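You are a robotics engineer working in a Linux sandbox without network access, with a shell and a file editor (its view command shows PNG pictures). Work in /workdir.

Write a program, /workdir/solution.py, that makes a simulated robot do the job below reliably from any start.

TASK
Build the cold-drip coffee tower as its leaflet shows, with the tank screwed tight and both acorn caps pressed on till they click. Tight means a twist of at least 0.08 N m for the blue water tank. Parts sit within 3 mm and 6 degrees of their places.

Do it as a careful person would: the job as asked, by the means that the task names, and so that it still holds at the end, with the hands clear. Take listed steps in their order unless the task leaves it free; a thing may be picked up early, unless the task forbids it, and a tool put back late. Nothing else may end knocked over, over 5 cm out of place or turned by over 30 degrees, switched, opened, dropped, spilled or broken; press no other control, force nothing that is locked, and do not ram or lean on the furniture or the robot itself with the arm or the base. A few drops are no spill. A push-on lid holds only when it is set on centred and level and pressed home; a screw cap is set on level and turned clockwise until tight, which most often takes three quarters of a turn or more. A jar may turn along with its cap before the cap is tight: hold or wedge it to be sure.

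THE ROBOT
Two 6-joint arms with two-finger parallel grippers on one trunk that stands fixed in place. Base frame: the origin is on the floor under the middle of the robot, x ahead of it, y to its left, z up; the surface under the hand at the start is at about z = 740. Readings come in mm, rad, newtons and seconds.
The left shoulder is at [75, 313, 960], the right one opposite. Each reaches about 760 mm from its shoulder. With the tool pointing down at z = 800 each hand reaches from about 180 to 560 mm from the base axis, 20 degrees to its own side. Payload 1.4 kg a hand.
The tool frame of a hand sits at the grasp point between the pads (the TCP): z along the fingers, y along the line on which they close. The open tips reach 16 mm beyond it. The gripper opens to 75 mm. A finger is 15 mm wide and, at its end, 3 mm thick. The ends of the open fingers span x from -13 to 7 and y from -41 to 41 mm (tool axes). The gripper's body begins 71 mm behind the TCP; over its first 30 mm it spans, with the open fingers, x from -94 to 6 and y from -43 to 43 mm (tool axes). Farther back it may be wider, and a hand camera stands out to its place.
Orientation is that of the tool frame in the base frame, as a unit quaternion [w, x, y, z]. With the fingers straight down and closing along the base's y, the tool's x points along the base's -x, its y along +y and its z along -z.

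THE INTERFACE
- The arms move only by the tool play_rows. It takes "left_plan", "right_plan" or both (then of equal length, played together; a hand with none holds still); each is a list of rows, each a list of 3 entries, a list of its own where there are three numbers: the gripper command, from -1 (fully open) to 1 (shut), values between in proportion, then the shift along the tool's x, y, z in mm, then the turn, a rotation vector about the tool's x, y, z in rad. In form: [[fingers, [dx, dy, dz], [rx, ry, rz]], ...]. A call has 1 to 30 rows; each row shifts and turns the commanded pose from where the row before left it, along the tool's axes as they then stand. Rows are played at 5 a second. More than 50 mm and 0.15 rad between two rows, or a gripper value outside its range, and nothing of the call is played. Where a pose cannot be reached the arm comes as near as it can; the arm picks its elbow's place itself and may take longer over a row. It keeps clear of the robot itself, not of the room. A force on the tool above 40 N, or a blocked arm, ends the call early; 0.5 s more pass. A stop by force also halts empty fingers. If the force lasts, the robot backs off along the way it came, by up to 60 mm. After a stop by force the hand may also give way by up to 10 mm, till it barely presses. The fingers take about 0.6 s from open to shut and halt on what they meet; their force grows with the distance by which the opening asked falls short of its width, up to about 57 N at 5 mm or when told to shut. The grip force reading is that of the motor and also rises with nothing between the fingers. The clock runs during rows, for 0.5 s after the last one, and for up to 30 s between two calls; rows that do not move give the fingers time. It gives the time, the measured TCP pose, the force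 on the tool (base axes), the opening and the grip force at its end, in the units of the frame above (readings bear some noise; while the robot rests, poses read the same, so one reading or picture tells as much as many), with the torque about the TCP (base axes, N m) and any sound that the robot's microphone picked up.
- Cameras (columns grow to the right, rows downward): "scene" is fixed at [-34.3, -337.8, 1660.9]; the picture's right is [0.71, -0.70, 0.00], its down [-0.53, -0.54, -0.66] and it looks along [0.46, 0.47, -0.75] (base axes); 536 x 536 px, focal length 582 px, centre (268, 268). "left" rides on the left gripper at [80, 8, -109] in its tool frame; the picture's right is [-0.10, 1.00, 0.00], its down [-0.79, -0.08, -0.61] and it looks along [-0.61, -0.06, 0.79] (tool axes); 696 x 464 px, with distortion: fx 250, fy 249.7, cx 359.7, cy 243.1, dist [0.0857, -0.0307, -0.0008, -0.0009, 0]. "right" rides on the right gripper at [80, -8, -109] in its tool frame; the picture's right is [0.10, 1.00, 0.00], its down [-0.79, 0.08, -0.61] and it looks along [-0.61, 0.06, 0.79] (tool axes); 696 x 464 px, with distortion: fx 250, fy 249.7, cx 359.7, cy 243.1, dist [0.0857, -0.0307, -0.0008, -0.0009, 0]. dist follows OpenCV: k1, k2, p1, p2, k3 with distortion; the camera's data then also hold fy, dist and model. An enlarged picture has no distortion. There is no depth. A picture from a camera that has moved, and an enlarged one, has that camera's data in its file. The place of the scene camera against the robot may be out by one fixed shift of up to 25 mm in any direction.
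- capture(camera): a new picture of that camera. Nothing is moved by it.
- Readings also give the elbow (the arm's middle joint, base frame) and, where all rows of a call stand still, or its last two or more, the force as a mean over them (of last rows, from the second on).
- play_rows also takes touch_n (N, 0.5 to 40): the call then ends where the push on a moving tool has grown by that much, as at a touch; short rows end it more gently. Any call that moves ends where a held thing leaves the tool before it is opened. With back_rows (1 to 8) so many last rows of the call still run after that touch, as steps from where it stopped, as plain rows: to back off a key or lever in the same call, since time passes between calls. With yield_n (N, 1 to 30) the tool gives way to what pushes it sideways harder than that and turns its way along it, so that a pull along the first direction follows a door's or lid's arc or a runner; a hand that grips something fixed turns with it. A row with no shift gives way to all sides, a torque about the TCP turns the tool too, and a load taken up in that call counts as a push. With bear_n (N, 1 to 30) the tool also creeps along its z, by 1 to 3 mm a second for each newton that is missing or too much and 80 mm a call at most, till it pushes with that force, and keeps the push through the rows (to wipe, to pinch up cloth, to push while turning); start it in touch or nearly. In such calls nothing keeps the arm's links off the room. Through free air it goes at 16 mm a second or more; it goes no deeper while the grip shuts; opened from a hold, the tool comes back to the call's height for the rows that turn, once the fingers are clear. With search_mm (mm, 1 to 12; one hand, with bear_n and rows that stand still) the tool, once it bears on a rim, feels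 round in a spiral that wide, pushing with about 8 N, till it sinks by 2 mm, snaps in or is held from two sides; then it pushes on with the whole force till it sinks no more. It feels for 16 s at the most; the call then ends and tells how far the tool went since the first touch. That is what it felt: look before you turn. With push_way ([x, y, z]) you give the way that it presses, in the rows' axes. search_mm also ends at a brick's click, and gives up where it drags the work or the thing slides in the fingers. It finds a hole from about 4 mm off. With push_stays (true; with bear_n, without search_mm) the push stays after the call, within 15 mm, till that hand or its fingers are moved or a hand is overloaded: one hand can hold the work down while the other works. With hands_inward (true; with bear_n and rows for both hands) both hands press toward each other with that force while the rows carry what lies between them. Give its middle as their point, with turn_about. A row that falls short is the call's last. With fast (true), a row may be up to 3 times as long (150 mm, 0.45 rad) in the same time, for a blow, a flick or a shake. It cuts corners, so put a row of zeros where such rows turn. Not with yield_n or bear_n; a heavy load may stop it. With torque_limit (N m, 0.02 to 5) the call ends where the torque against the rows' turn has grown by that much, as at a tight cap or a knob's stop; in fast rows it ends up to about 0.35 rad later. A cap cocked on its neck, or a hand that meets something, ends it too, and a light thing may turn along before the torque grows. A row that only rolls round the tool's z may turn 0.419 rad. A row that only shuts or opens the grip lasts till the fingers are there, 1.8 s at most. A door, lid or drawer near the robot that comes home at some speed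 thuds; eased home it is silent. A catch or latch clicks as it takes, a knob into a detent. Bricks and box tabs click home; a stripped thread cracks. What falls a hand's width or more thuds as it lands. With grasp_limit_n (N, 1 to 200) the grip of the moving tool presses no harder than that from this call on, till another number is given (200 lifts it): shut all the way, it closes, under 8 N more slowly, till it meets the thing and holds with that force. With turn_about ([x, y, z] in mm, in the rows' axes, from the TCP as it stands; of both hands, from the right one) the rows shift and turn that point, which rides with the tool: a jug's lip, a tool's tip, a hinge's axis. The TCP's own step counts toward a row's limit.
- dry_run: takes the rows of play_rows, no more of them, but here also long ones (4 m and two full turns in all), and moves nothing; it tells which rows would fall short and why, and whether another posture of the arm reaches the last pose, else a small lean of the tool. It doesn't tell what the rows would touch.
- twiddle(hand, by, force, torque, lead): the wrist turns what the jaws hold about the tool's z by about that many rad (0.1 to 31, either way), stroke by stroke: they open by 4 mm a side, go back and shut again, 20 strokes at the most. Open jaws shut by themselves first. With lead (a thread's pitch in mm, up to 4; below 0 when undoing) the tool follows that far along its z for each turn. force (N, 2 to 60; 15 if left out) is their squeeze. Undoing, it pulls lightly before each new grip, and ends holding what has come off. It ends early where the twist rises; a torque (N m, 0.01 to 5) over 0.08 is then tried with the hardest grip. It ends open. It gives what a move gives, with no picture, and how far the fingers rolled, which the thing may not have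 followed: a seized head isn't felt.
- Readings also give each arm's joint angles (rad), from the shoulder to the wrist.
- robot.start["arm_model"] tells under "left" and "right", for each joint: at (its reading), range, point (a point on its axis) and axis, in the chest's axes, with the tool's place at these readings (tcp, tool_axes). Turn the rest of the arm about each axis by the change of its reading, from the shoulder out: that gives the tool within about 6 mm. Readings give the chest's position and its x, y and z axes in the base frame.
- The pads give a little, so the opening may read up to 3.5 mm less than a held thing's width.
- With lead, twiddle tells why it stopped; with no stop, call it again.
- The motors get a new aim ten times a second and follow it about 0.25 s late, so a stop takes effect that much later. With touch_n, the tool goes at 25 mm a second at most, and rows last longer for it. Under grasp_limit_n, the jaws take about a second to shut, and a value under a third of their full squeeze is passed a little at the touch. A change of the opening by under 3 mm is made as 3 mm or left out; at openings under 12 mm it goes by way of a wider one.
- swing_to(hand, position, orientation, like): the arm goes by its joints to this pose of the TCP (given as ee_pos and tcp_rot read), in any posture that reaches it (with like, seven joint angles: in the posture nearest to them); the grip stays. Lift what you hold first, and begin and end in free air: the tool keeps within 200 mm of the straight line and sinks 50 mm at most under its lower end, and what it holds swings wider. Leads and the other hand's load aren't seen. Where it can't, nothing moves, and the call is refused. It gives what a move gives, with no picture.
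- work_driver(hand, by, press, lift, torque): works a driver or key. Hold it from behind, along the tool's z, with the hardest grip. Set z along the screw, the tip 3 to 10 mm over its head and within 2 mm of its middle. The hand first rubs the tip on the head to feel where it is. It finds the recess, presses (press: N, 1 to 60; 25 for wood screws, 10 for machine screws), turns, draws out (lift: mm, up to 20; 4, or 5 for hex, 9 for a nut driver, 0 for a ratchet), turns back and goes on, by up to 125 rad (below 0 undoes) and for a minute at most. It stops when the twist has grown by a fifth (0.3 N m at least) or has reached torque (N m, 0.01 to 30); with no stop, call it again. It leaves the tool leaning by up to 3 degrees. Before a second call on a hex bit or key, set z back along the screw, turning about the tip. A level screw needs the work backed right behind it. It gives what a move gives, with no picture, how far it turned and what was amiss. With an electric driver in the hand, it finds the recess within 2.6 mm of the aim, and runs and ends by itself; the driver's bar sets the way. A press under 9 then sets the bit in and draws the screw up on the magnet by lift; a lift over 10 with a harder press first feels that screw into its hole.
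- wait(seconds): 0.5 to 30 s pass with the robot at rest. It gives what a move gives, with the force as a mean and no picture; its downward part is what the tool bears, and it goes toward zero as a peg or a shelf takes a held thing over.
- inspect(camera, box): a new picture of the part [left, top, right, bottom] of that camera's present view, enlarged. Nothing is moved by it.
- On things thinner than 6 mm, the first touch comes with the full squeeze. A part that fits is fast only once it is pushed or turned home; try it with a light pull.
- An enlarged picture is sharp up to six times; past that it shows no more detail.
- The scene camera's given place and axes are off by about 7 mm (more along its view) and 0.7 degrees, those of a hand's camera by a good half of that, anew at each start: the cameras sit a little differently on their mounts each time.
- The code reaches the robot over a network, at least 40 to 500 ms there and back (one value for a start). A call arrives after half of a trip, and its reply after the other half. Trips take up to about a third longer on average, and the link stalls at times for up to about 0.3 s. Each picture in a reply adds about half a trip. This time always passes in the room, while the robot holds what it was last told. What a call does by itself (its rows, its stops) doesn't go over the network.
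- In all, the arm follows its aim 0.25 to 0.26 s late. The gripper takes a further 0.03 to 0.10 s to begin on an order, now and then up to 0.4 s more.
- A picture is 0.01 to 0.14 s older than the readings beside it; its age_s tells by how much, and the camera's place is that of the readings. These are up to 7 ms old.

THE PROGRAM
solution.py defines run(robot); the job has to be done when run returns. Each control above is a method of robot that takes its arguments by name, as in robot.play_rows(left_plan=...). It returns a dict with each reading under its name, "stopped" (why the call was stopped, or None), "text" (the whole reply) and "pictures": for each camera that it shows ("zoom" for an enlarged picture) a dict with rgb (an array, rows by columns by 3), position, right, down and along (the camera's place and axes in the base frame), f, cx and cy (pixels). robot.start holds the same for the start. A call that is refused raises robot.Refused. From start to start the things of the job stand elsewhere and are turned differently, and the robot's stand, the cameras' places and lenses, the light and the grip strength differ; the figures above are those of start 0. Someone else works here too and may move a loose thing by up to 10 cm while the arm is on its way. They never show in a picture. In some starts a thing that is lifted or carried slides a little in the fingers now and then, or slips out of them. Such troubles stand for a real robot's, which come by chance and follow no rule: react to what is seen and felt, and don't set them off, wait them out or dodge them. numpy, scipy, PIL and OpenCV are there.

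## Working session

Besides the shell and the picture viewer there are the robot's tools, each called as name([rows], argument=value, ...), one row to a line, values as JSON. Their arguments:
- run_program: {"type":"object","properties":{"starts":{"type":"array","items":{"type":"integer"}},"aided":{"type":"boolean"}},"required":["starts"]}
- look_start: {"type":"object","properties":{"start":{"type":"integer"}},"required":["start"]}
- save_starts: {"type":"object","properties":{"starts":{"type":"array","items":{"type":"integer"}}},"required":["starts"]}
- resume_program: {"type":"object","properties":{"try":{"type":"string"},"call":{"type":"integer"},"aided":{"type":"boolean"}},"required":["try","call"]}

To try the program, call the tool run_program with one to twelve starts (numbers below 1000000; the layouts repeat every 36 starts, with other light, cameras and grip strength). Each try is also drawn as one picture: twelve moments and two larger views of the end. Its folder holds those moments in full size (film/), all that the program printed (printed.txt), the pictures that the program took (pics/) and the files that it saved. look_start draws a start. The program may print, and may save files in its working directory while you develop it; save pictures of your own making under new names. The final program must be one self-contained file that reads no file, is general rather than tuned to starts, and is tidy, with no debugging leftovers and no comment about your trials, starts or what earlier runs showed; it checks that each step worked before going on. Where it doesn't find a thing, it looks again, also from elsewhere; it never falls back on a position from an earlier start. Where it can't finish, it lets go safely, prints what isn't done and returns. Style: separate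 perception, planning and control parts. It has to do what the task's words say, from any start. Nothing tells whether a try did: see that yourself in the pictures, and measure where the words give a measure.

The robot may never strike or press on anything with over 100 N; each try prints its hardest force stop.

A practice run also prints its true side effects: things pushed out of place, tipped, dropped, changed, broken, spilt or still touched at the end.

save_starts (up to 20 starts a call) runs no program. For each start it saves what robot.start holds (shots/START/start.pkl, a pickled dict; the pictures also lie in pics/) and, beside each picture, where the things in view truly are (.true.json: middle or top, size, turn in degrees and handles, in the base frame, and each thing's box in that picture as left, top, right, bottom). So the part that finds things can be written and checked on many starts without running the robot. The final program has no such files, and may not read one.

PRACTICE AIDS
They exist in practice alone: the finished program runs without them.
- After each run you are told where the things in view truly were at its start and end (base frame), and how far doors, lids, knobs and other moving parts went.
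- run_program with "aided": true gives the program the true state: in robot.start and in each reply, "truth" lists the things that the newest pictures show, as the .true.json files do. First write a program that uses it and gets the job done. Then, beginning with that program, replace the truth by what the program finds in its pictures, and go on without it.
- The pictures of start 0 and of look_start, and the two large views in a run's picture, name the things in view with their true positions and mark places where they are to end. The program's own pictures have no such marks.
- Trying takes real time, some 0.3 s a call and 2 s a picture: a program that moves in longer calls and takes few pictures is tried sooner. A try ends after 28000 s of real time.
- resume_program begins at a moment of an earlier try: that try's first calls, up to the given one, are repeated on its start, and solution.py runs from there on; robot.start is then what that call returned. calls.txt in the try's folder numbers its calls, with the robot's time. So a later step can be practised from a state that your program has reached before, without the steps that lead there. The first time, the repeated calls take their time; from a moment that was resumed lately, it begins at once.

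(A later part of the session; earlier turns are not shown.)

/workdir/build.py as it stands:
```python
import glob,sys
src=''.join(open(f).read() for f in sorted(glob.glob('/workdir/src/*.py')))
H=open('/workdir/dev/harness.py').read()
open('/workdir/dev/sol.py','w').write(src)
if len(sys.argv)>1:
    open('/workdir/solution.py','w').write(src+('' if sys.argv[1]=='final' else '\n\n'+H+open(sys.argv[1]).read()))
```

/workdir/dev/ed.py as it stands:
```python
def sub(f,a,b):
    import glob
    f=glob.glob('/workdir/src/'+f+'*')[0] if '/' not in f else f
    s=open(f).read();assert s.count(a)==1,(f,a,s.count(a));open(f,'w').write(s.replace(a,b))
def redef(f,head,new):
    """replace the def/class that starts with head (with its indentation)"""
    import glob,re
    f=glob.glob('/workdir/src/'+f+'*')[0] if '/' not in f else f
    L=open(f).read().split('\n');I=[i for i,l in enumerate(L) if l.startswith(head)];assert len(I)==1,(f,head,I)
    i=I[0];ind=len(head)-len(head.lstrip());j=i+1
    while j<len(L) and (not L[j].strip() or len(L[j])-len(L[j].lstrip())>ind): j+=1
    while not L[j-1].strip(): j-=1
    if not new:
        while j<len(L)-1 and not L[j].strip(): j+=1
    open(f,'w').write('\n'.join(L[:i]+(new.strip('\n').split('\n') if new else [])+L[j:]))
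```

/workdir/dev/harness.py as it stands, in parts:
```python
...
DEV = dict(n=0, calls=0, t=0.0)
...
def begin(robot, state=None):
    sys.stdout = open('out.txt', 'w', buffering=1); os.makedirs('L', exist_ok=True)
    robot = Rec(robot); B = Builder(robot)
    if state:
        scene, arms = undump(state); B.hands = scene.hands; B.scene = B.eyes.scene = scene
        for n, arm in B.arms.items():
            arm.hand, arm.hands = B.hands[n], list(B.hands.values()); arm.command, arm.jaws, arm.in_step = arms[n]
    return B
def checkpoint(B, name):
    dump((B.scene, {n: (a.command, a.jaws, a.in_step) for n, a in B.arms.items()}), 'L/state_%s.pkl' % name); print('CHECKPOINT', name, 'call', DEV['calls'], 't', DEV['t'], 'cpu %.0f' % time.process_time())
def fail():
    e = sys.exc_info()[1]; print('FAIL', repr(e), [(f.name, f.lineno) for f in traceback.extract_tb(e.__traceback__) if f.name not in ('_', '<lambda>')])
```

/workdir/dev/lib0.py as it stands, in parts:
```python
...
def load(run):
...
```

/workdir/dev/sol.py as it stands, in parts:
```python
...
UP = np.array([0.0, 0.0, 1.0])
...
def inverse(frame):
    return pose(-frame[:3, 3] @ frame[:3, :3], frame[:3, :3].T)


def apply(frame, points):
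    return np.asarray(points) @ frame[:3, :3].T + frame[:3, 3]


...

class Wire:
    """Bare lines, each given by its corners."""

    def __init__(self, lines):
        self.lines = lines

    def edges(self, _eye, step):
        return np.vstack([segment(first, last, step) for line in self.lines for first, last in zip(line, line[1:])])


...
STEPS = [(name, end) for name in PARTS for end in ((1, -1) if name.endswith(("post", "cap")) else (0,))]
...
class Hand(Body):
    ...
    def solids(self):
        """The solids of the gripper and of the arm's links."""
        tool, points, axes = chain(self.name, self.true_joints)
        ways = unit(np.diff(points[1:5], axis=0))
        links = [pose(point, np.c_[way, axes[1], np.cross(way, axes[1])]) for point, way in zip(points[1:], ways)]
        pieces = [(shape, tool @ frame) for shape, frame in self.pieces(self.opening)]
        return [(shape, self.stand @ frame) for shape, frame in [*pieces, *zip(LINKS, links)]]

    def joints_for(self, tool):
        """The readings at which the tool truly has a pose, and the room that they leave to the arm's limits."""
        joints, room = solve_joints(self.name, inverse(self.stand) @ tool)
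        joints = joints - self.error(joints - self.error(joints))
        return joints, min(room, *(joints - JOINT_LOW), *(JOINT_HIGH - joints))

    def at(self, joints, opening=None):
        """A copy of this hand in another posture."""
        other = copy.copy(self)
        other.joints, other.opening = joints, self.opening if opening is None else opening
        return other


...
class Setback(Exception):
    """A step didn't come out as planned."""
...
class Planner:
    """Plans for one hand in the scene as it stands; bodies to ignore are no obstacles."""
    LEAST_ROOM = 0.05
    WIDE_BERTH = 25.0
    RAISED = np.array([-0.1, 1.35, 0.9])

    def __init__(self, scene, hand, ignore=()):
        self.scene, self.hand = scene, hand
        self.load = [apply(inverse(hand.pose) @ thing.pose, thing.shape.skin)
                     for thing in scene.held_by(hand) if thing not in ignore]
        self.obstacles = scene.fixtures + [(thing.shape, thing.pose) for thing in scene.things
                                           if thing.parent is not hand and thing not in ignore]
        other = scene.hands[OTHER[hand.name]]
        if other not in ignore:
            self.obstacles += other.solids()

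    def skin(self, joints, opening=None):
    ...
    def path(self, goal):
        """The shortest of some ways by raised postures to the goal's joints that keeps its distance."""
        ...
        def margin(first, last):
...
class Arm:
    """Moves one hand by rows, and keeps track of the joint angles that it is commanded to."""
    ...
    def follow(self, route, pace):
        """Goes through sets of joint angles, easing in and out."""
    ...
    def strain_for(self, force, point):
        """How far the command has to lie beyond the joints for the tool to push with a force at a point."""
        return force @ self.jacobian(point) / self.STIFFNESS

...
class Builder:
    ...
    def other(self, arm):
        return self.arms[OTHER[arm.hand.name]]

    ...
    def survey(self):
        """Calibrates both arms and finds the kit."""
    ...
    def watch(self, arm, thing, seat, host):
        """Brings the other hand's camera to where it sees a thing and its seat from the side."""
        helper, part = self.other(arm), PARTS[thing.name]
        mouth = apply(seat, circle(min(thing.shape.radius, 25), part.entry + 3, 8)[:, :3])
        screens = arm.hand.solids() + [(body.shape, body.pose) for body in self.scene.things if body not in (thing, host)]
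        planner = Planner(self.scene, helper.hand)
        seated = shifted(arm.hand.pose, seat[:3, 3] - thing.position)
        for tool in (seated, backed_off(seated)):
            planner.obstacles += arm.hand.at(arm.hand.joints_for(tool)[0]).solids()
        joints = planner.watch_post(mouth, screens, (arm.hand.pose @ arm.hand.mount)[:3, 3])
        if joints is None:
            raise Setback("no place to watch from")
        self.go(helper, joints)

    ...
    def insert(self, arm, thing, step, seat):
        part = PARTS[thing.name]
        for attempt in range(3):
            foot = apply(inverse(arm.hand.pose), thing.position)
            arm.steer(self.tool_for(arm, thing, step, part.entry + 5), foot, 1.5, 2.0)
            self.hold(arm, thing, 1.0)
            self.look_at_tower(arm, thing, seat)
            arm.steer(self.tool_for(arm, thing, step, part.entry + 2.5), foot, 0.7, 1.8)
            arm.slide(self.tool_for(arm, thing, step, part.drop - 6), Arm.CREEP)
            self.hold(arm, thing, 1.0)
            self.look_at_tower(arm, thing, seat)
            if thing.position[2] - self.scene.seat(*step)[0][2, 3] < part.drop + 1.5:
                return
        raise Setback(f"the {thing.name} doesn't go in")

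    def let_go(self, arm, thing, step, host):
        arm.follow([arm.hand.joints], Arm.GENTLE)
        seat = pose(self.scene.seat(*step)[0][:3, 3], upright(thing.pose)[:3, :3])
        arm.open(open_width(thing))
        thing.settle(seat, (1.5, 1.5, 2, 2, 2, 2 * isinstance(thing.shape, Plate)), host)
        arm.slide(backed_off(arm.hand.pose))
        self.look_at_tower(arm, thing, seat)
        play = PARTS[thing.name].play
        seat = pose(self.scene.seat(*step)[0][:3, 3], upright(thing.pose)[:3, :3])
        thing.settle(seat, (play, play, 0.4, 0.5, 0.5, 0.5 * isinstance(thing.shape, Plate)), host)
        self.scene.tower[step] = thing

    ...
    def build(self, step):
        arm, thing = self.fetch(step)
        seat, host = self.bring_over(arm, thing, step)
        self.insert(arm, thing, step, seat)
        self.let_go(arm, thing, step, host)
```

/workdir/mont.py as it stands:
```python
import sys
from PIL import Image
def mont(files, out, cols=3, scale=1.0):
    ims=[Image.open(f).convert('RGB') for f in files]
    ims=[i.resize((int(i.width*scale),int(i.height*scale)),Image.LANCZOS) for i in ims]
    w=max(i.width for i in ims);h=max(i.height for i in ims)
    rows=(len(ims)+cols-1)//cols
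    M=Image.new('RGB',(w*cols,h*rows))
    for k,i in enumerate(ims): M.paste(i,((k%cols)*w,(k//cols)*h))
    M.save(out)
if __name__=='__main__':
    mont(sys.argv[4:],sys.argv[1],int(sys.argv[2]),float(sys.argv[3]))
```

```bash
cd /workdir && python3 mont.py tmp/m.png 1 1 runs/010_start8/L/{005,016,028}.jpg; python3 - <<'E'
import sys; sys.path.insert(0,'/workdir/dev')
import lib0
L=lib0.load('runs/010_start8')
print([l for l in L[-1]['r']['text'].split('\n') if 'reach' in l or 'pos' in l or 'joint' in l or 'elbow' in l])
E
```

```text
['left_ee_pos: [493.6, 203.2, 905.6]', 'left_joint angles: [0.215, 0.695, 0.0, 1.162, 1.248, 1.812, 1.442]', 'left_elbow: [245.0, 260.0, 1163.1]', 'right_ee_pos: [349.7, 105.7, 974.4]', 'right_joint angles: [1.059, 0.541, 0.0, 1.239, 0.833, 2.059, 0.651]', 'right_elbow: [136.0, -163.9, 1185.9]', 'right hand out of reach, approached as far as the arm can: row 23 (row 23: the arm would meet the other arm; short by 23.0 mm and 0.017 rad)', "right joints allow a turn about the tool's z of: [1.396, 0.0]", 'chest position: [0.1, -0.1, 959.9]']
```

View /workdir/tmp/m.png

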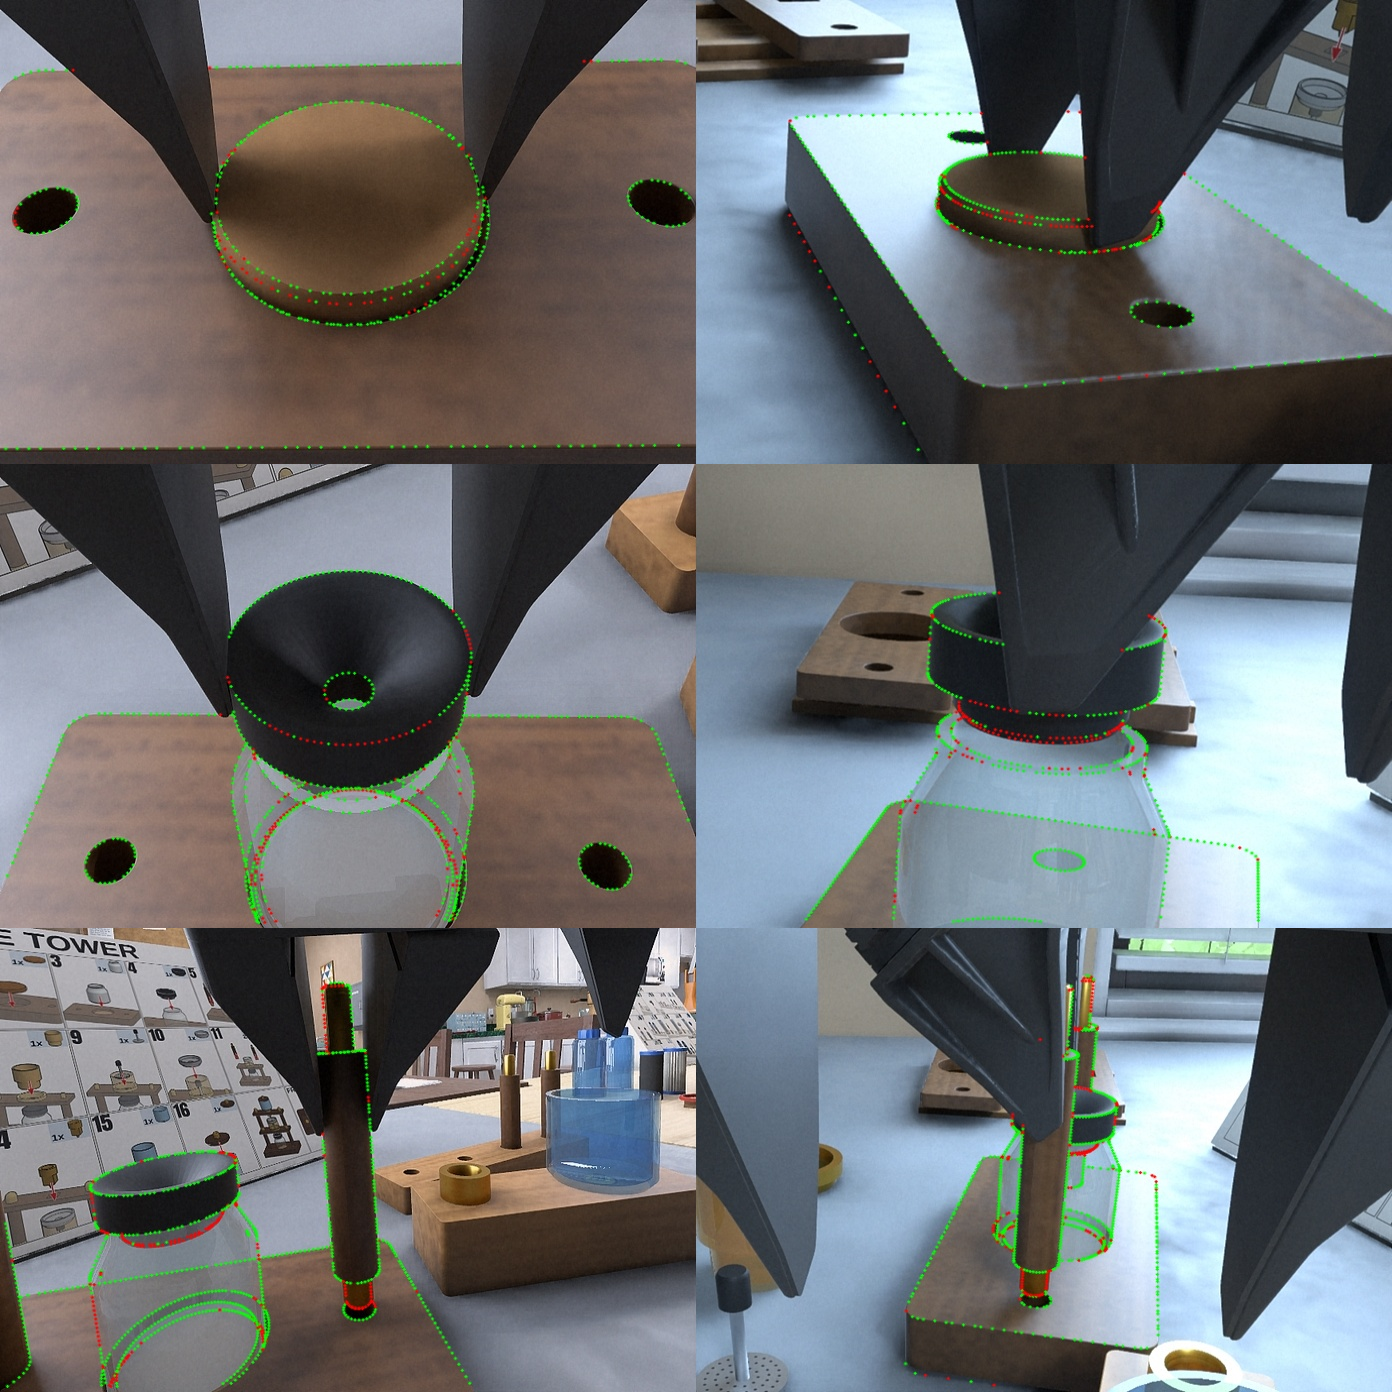

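```bash
cd /workdir && python3 - <<'E'
import sys; sys.path.insert(0,'dev')
from ed import *
sub('20','''class Wire:''','''class Padded:
    """A shape grown by a margin."""

    def __init__(self, shape, margin):
        self.shape, self.margin, self.low, self.high = shape, margin, shape.low - margin, shape.high + margin

    def distance(self, points):
        return self.shape.distance(points) - self.margin


class Wire:''')
sub('50','''            self.obstacles += other.solids()
''','''            self.avoid(other)

    def avoid(self, hand, margin=ARM_MARGIN):
        self.obstacles += [(Padded(shape, margin), frame) for shape, frame in hand.solids()]
''')
sub('50','''    WIDE_BERTH = 25.0
''','''    WIDE_BERTH, ARM_MARGIN = 25.0, 35.0
''')
sub('70','planner.obstacles += arm.hand.at(arm.hand.joints_for(tool)[0]).solids()','planner.avoid(arm.hand.at(arm.hand.joints_for(tool)[0]))')
sub('70','''part.drop + 1.5:''','''part.drop + 1.5 + 4 * (thing.name in ("acorn cap", "tank")):''')
sub('70','''        self.let_go(arm, thing, step, host)
''','''        if thing.name == "acorn cap":
            self.click_on(arm, thing)
        if thing.name == "tank":
            self.screw_tight(arm, thing)
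        self.let_go(arm, thing, step, host)
''')
sub('70','''    def let_go(''','''    def click_on(self, arm, thing):
        start, point = arm.hand.joints, apply(inverse(arm.hand.pose), thing.position)
        arm.heard, spot = "", thing.position
        for push in range(3, 34, 3):
            arm.follow([start + arm.strain_for(-push * UP, point)], Arm.GENTLE)
            print("   press", push, thing.position - spot)
            if "click" in arm.heard:
                return

    def screw_tight(self, arm, thing):
        raise Setback("todo")

    def let_go(''')
E
cat > dev/t1.py <<'E'
def run(robot):
    B = begin(robot)
    try:
        B.survey(); checkpoint(B, 'survey')
        for k, step in enumerate(STEPS):
            DEV['step'] = step; print('STEP', step); B.build(step); checkpoint(B, k)
    except Exception: fail(); checkpoint(B, 'end')
E
python3 build.py dev/t1.py
```

```text
(no output)
```

run_program(starts=[8,9,11,1])

```text
start 8: the program ran to its end; ended at 108 s after 69 calls; force stops 0; side effects: tower pad is still touched; picture: runs/011_start8/film.png
truly, at the start (base frame, mm): tower base middle [494.0, 203.0, 753.0], turned -108.0 degrees; cork pad middle [337.0, 610.0, 756.0], turned -89.0 degrees; small carafe middle [329.0, 480.0, 770.0], turned -82.0 degrees; carafe funnel middle [446.0, 365.0, 750.0], turned -111.0 degrees; two-pin post middle [601.0, 19.0, 809.0], turned -92.0 degrees; two-pin post middle [599.0, -41.0, 809.0], turned -92.0 degrees; round-hole shelf middle [489.0, 508.0, 757.0], turned -100.0 degrees; brass collar middle [365.0, 328.0, 747.0], turned -75.0 degrees; amber brew cup middle [355.0, 217.0, 770.0], turned -85.0 degrees; stemmed filter middle [358.0, 129.0, 765.0], turned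 -75.0 degrees; drip dish middle [356.0, 57.0, 747.0], turned -118.0 degrees; socket post middle [597.0, -101.0, 798.0], turned -92.0 degrees; socket post middle [594.0, -161.0, 798.0], turned -92.0 degrees; square-hole shelf middle [580.0, 492.0, 757.0], turned -100.0 degrees; drip valve middle [505.0, 52.0, 772.0], turned -111.0 degrees; tank lid middle [425.0, -206.0, 752.0], turned -122.0 degrees
truly, at the end (base frame, mm): tower base middle [494.0, 203.0, 753.0], turned -108.0 degrees; cork pad middle [336.0, 610.0, 803.0], turned -89.0 degrees; small carafe middle [329.0, 480.0, 770.0], turned -82.0 degrees; carafe funnel middle [446.0, 365.0, 750.0], turned -111.0 degrees; two-pin post middle [601.0, 19.0, 809.0], turned -92.0 degrees; two-pin post middle [599.0, -41.0, 809.0], turned -92.0 degrees; round-hole shelf middle [489.0, 508.0, 757.0], turned -100.0 degrees; brass collar middle [365.0, 328.0, 747.0], turned -75.0 degrees; amber brew cup middle [355.0, 217.0, 770.0], turned -85.0 degrees; stemmed filter middle [358.0, 129.0, 765.0], turned -75.0 degrees; drip dish middle [356.0, 57.0, 747.0], turned -118.0 degrees; socket post middle [597.0, -101.0, 798.0], turned -92.0 degrees; socket post middle [594.0, -161.0, 798.0], turned -92.0 degrees; square-hole shelf middle [580.0, 492.0, 757.0], turned -100.0 degrees; drip valve middle [505.0, 52.0, 772.0], turned -111.0 degrees; tank lid middle [425.0, -206.0, 752.0], turned -122.0 degrees

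start 9: the program ran to its end; ended at 92 s after 68 calls; force stops 0; side effects: tower pad is still touched; picture: runs/011_start9/film.png
truly, at the start (base frame, mm): tower base middle [489.0, 217.0, 753.0], turned -82.0 degrees; cork pad middle [384.0, 612.0, 756.0], turned -79.0 degrees; small carafe middle [400.0, 477.0, 770.0], turned -79.0 degrees; carafe funnel middle [483.0, 356.0, 750.0], turned -90.0 degrees; two-pin post middle [642.0, 77.0, 809.0], turned -93.0 degrees; two-pin post middle [639.0, 17.0, 809.0], turned -93.0 degrees; round-hole shelf middle [508.0, 489.0, 757.0], turned -102.0 degrees; brass collar middle [358.0, 303.0, 747.0], turned -87.0 degrees; amber brew cup middle [362.0, 217.0, 770.0], turned -83.0 degrees; stemmed filter middle [351.0, 151.0, 765.0], turned -80.0 degrees; drip dish middle [413.0, 49.0, 747.0], turned -119.0 degrees; socket post middle [636.0, -43.0, 798.0], turned -93.0 degrees; socket post middle [633.0, -103.0, 798.0], turned -93.0 degrees; square-hole shelf middle [599.0, 470.0, 757.0], turned -102.0 degrees; tank lid middle [512.0, -198.0, 752.0], turned -110.0 degrees; acorn cap middle [506.0, -101.0, 750.0], turned -85.0 degrees
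truly, at the end (base frame, mm): tower base middle [489.0, 217.0, 753.0], turned -82.0 degrees; cork pad middle [382.0, 611.0, 803.0], turned -79.0 degrees; small carafe middle [400.0, 477.0, 770.0], turned -79.0 degrees; carafe funnel middle [483.0, 356.0, 750.0], turned -90.0 degrees; two-pin post middle [642.0, 77.0, 809.0], turned -93.0 degrees; two-pin post middle [639.0, 17.0, 809.0], turned -93.0 degrees; round-hole shelf middle [508.0, 489.0, 757.0], turned -102.0 degrees; brass collar middle [358.0, 303.0, 747.0], turned -87.0 degrees; amber brew cup middle [362.0, 217.0, 770.0], turned -83.0 degrees; stemmed filter middle [351.0, 151.0, 765.0], turned -80.0 degrees; drip dish middle [413.0, 49.0, 747.0], turned -119.0 degrees; socket post middle [636.0, -43.0, 798.0], turned -93.0 degrees; socket post middle [633.0, -103.0, 798.0], turned -93.0 degrees; square-hole shelf middle [599.0, 470.0, 757.0], turned -102.0 degrees; drip valve middle [493.0, 63.0, 772.0], turned -89.0 degrees; tank lid middle [512.0, -198.0, 752.0], turned -110.0 degrees

start 11: the program ran to its end; ended at 113 s after 67 calls; force stops 0; side effects: tower pad is still touched; picture: runs/011_start11/film.png
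truly, at the start (base frame, mm): tower base middle [489.0, 236.0, 753.0], turned -80.0 degrees; cork pad middle [335.0, 590.0, 756.0], turned -102.0 degrees; small carafe middle [411.0, 484.0, 770.0], turned -107.0 degrees; carafe funnel middle [447.0, 376.0, 750.0], turned -91.0 degrees; two-pin post middle [639.0, 146.0, 809.0], turned -93.0 degrees; two-pin post middle [636.0, 86.0, 809.0], turned -93.0 degrees; round-hole shelf middle [532.0, 468.0, 757.0], turned -100.0 degrees; brass collar middle [330.0, 331.0, 747.0], turned -103.0 degrees; amber brew cup middle [363.0, 213.0, 770.0], turned -105.0 degrees; stemmed filter middle [375.0, 134.0, 765.0], turned -86.0 degrees; drip dish middle [395.0, 37.0, 747.0], turned -99.0 degrees; socket post middle [633.0, 27.0, 798.0], turned -93.0 degrees; socket post middle [629.0, -33.0, 798.0], turned -93.0 degrees; square-hole shelf middle [624.0, 451.0, 757.0], turned -100.0 degrees; drip valve middle [487.0, 66.0, 772.0], turned -98.0 degrees; tank lid middle [421.0, -220.0, 752.0], turned -102.0 degrees
truly, at the end (base frame, mm): tower base middle [489.0, 236.0, 753.0], turned -80.0 degrees; cork pad middle [335.0, 591.0, 807.0], turned -101.0 degrees; small carafe middle [411.0, 484.0, 770.0], turned -107.0 degrees; carafe funnel middle [447.0, 376.0, 750.0], turned -91.0 degrees; two-pin post middle [639.0, 146.0, 809.0], turned -93.0 degrees; two-pin post middle [636.0, 86.0, 809.0], turned -93.0 degrees; round-hole shelf middle [532.0, 468.0, 757.0], turned -100.0 degrees; brass collar middle [330.0, 331.0, 747.0], turned -103.0 degrees; amber brew cup middle [363.0, 213.0, 770.0], turned -105.0 degrees; stemmed filter middle [375.0, 134.0, 765.0], turned -86.0 degrees; drip dish middle [395.0, 37.0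, 747.0], turned -99.0 degrees; socket post middle [633.0, 27.0, 798.0], turned -93.0 degrees; socket post middle [629.0, -33.0, 798.0], turned -93.0 degrees; square-hole shelf middle [624.0, 451.0, 757.0], turned -100.0 degrees; drip valve middle [487.0, 66.0, 772.0], turned -98.0 degrees; tank lid middle [421.0, -220.0, 752.0], turned -102.0 degrees

start 1: the program ran to its end; ended at 295 s after 224 calls; force stops 0; side effects: tower shelf is still touched; picture: runs/011_start1/film.png
truly, at the start (base frame, mm): tower base middle [503.0, 230.0, 753.0], turned -105.0 degrees; cork pad middle [362.0, 632.0, 756.0], turned -111.0 degrees; small carafe middle [327.0, 485.0, 770.0], turned -96.0 degrees; carafe funnel middle [343.0, 410.0, 750.0], turned -106.0 degrees; two-pin post middle [606.0, 33.0, 809.0], turned -88.0 degrees; two-pin post middle [608.0, -27.0, 809.0], turned -88.0 degrees; round-hole shelf middle [478.0, 450.0, 757.0], turned -89.0 degrees; brass collar middle [342.0, 318.0, 747.0], turned -107.0 degrees; amber brew cup middle [362.0, 221.0, 770.0], turned -79.0 degrees; stemmed filter middle [321.0, 148.0, 765.0], turned -82.0 degrees; drip dish middle [364.0, 64.0, 747.0], turned -84.0 degrees; socket post middle [609.0, -87.0, 798.0], turned -88.0 degrees; socket post middle [611.0, -147.0, 798.0], turned -88.0 degrees; square-hole shelf middle [571.0, 452.0, 757.0], turned -89.0 degrees; drip valve middle [498.0, 5.0, 772.0], turned -106.0 degrees; tank lid middle [350.0, -197.0, 752.0], turned -66.0 degrees
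truly, at the end (base frame, mm): tower base middle [503.0, 230.0, 753.0], turned -105.0 degrees; cork pad middle [504.0, 230.0, 754.0], turned 156.0 degrees; small carafe middle [503.0, 230.0, 789.0], turned -141.0 degrees; carafe funnel middle [502.0, 230.0, 821.0], turned -139.0 degrees; two-pin post middle [520.0, 292.0, 813.0], turned -57.0 degrees; two-pin post middle [487.0, 168.0, 813.0], turned -79.0 degrees; round-hole shelf middle [501.0, 232.0, 897.0], turned 75.0 degrees; brass collar middle [342.0, 318.0, 747.0], turned -107.0 degrees; amber brew cup middle [362.0, 221.0, 770.0], turned -79.0 degrees; stemmed filter middle [321.0, 148.0, 765.0], turned -82.0 degrees; drip dish middle [364.0, 64.0, 747.0], turned -84.0 degrees; socket post middle [608.0, -87.0, 798.0], turned -88.0 degrees; socket post middle [611.0, -147.0, 798.0], turned -88.0 degrees; square-hole shelf middle [571.0, 452.0, 757.0], turned -89.0 degrees; drip valve middle [498.0, 5.0, 772.0], turned -106.0 degrees; tank lid middle [350.0, -197.0, 752.0], turned -66.0 degrees
```

```bash
cd /workdir; for s in 8 9 11 1; do echo == $s; grep -E "TEXT" runs/011_start$s/out.txt; tac runs/011_start$s/out.txt | sed '/^STEP/q' | tac; done
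```

```text
== 8
STEP ('cork pad', 0)
  look 1 c63 t98 cpu0.0 cork pa sup 0.78 moved [ 0.5  1.1 -0.2  0.   0.   0. ] hand 0.6
   steer 3 True [-0.3 -0.9 -0.9] rot [-0.4 -0.  -0.1]
   shut left 52.9 tilt 10 head 11 hand moved [-1.1  0.   0.8 -0.2 -0.  -0.1]
  look 2 c69 t107 cpu0.1 cork pa sup 0.77 moved [ 1.   0.4 -0.  -0.1  0.1 -0. ] hand 0.0
FAIL Setback("the cork pad can't be put in as it is held") [('run', 1601), ('build', 1507), ('bring_over', 1448)]
CHECKPOINT end call 69 t 107.3 cpu 32
== 9
STEP ('cork pad', 0)
  look 1 c63 t84 cpu0.1 cork pa sup 0.76 moved [ 1.2  1.3 -0.5  0.   0.   0. ] hand 1.4
   steer 2 True [-0.8 -0.1 -0.5] rot [0.  0.1 0.1]
   shut left 54.0 tilt 10 head 11 hand moved [-0.3 -0.6  0.7  0.2 -0.2 -0. ]
  look 2 c68 t91 cpu0.1 cork pa sup 0.74 moved [ 0.9  0.2 -0.8  0.   0.3 -0. ] hand 0.0
FAIL Setback("the cork pad can't be put in as it is held") [('run', 1601), ('build', 1507), ('bring_over', 1448)]
CHECKPOINT end call 68 t 91.4 cpu 33
== 11
STEP ('cork pad', 0)
  look 1 c63 t104 cpu0.0 cork pa sup 0.82 moved [-0.6  0.6  0.4  0.   0.   0. ] hand 1.2
   steer 1 True [ 0.4  0.4 -0.9] rot [ 0.1 -0.3 -0.1]
   shut left 53.1 tilt 10 head 24 hand moved [ 1.3 -1.2  2.4 -0.1  0.3 -0.2]
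  look 2 c67 t112 cpu0.1 cork pa sup 0.78 moved [-0.1  0.6  0.4  0.2 -0.1  0. ] hand 0.0
FAIL Setback("the cork pad can't be put in as it is held") [('run', 1601), ('build', 1507), ('bring_over', 1448)]
CHECKPOINT end call 67 t 111.9 cpu 30
== 1
STEP ('round-hole shelf', 0)
  look 31 c210 t274 cpu0.0 round-h sup 0.82 moved [ 0.4 -1.9  0.2  0.   0.  -0. ] hand 0.7
   steer 9 True [-0.1 -0.1 -0.7] rot [-0.1 -0.1  0.1]
   shut left 57.4 tilt 0 head -110 hand moved [-0.1  0.4  0.1 -0.2  0.  -0.1]
  look 32 c222 t286 cpu0.1 round-h sup 0.80 moved [ 0.  -0.2  1.2 -0.2 -0.   0. ] hand 0.0
FAIL Setback('no place to watch from') [('run', 1601), ('build', 1507), ('bring_over', 1450), ('watch', 1426)]
CHECKPOINT end call 224 t 294.8 cpu 44
```

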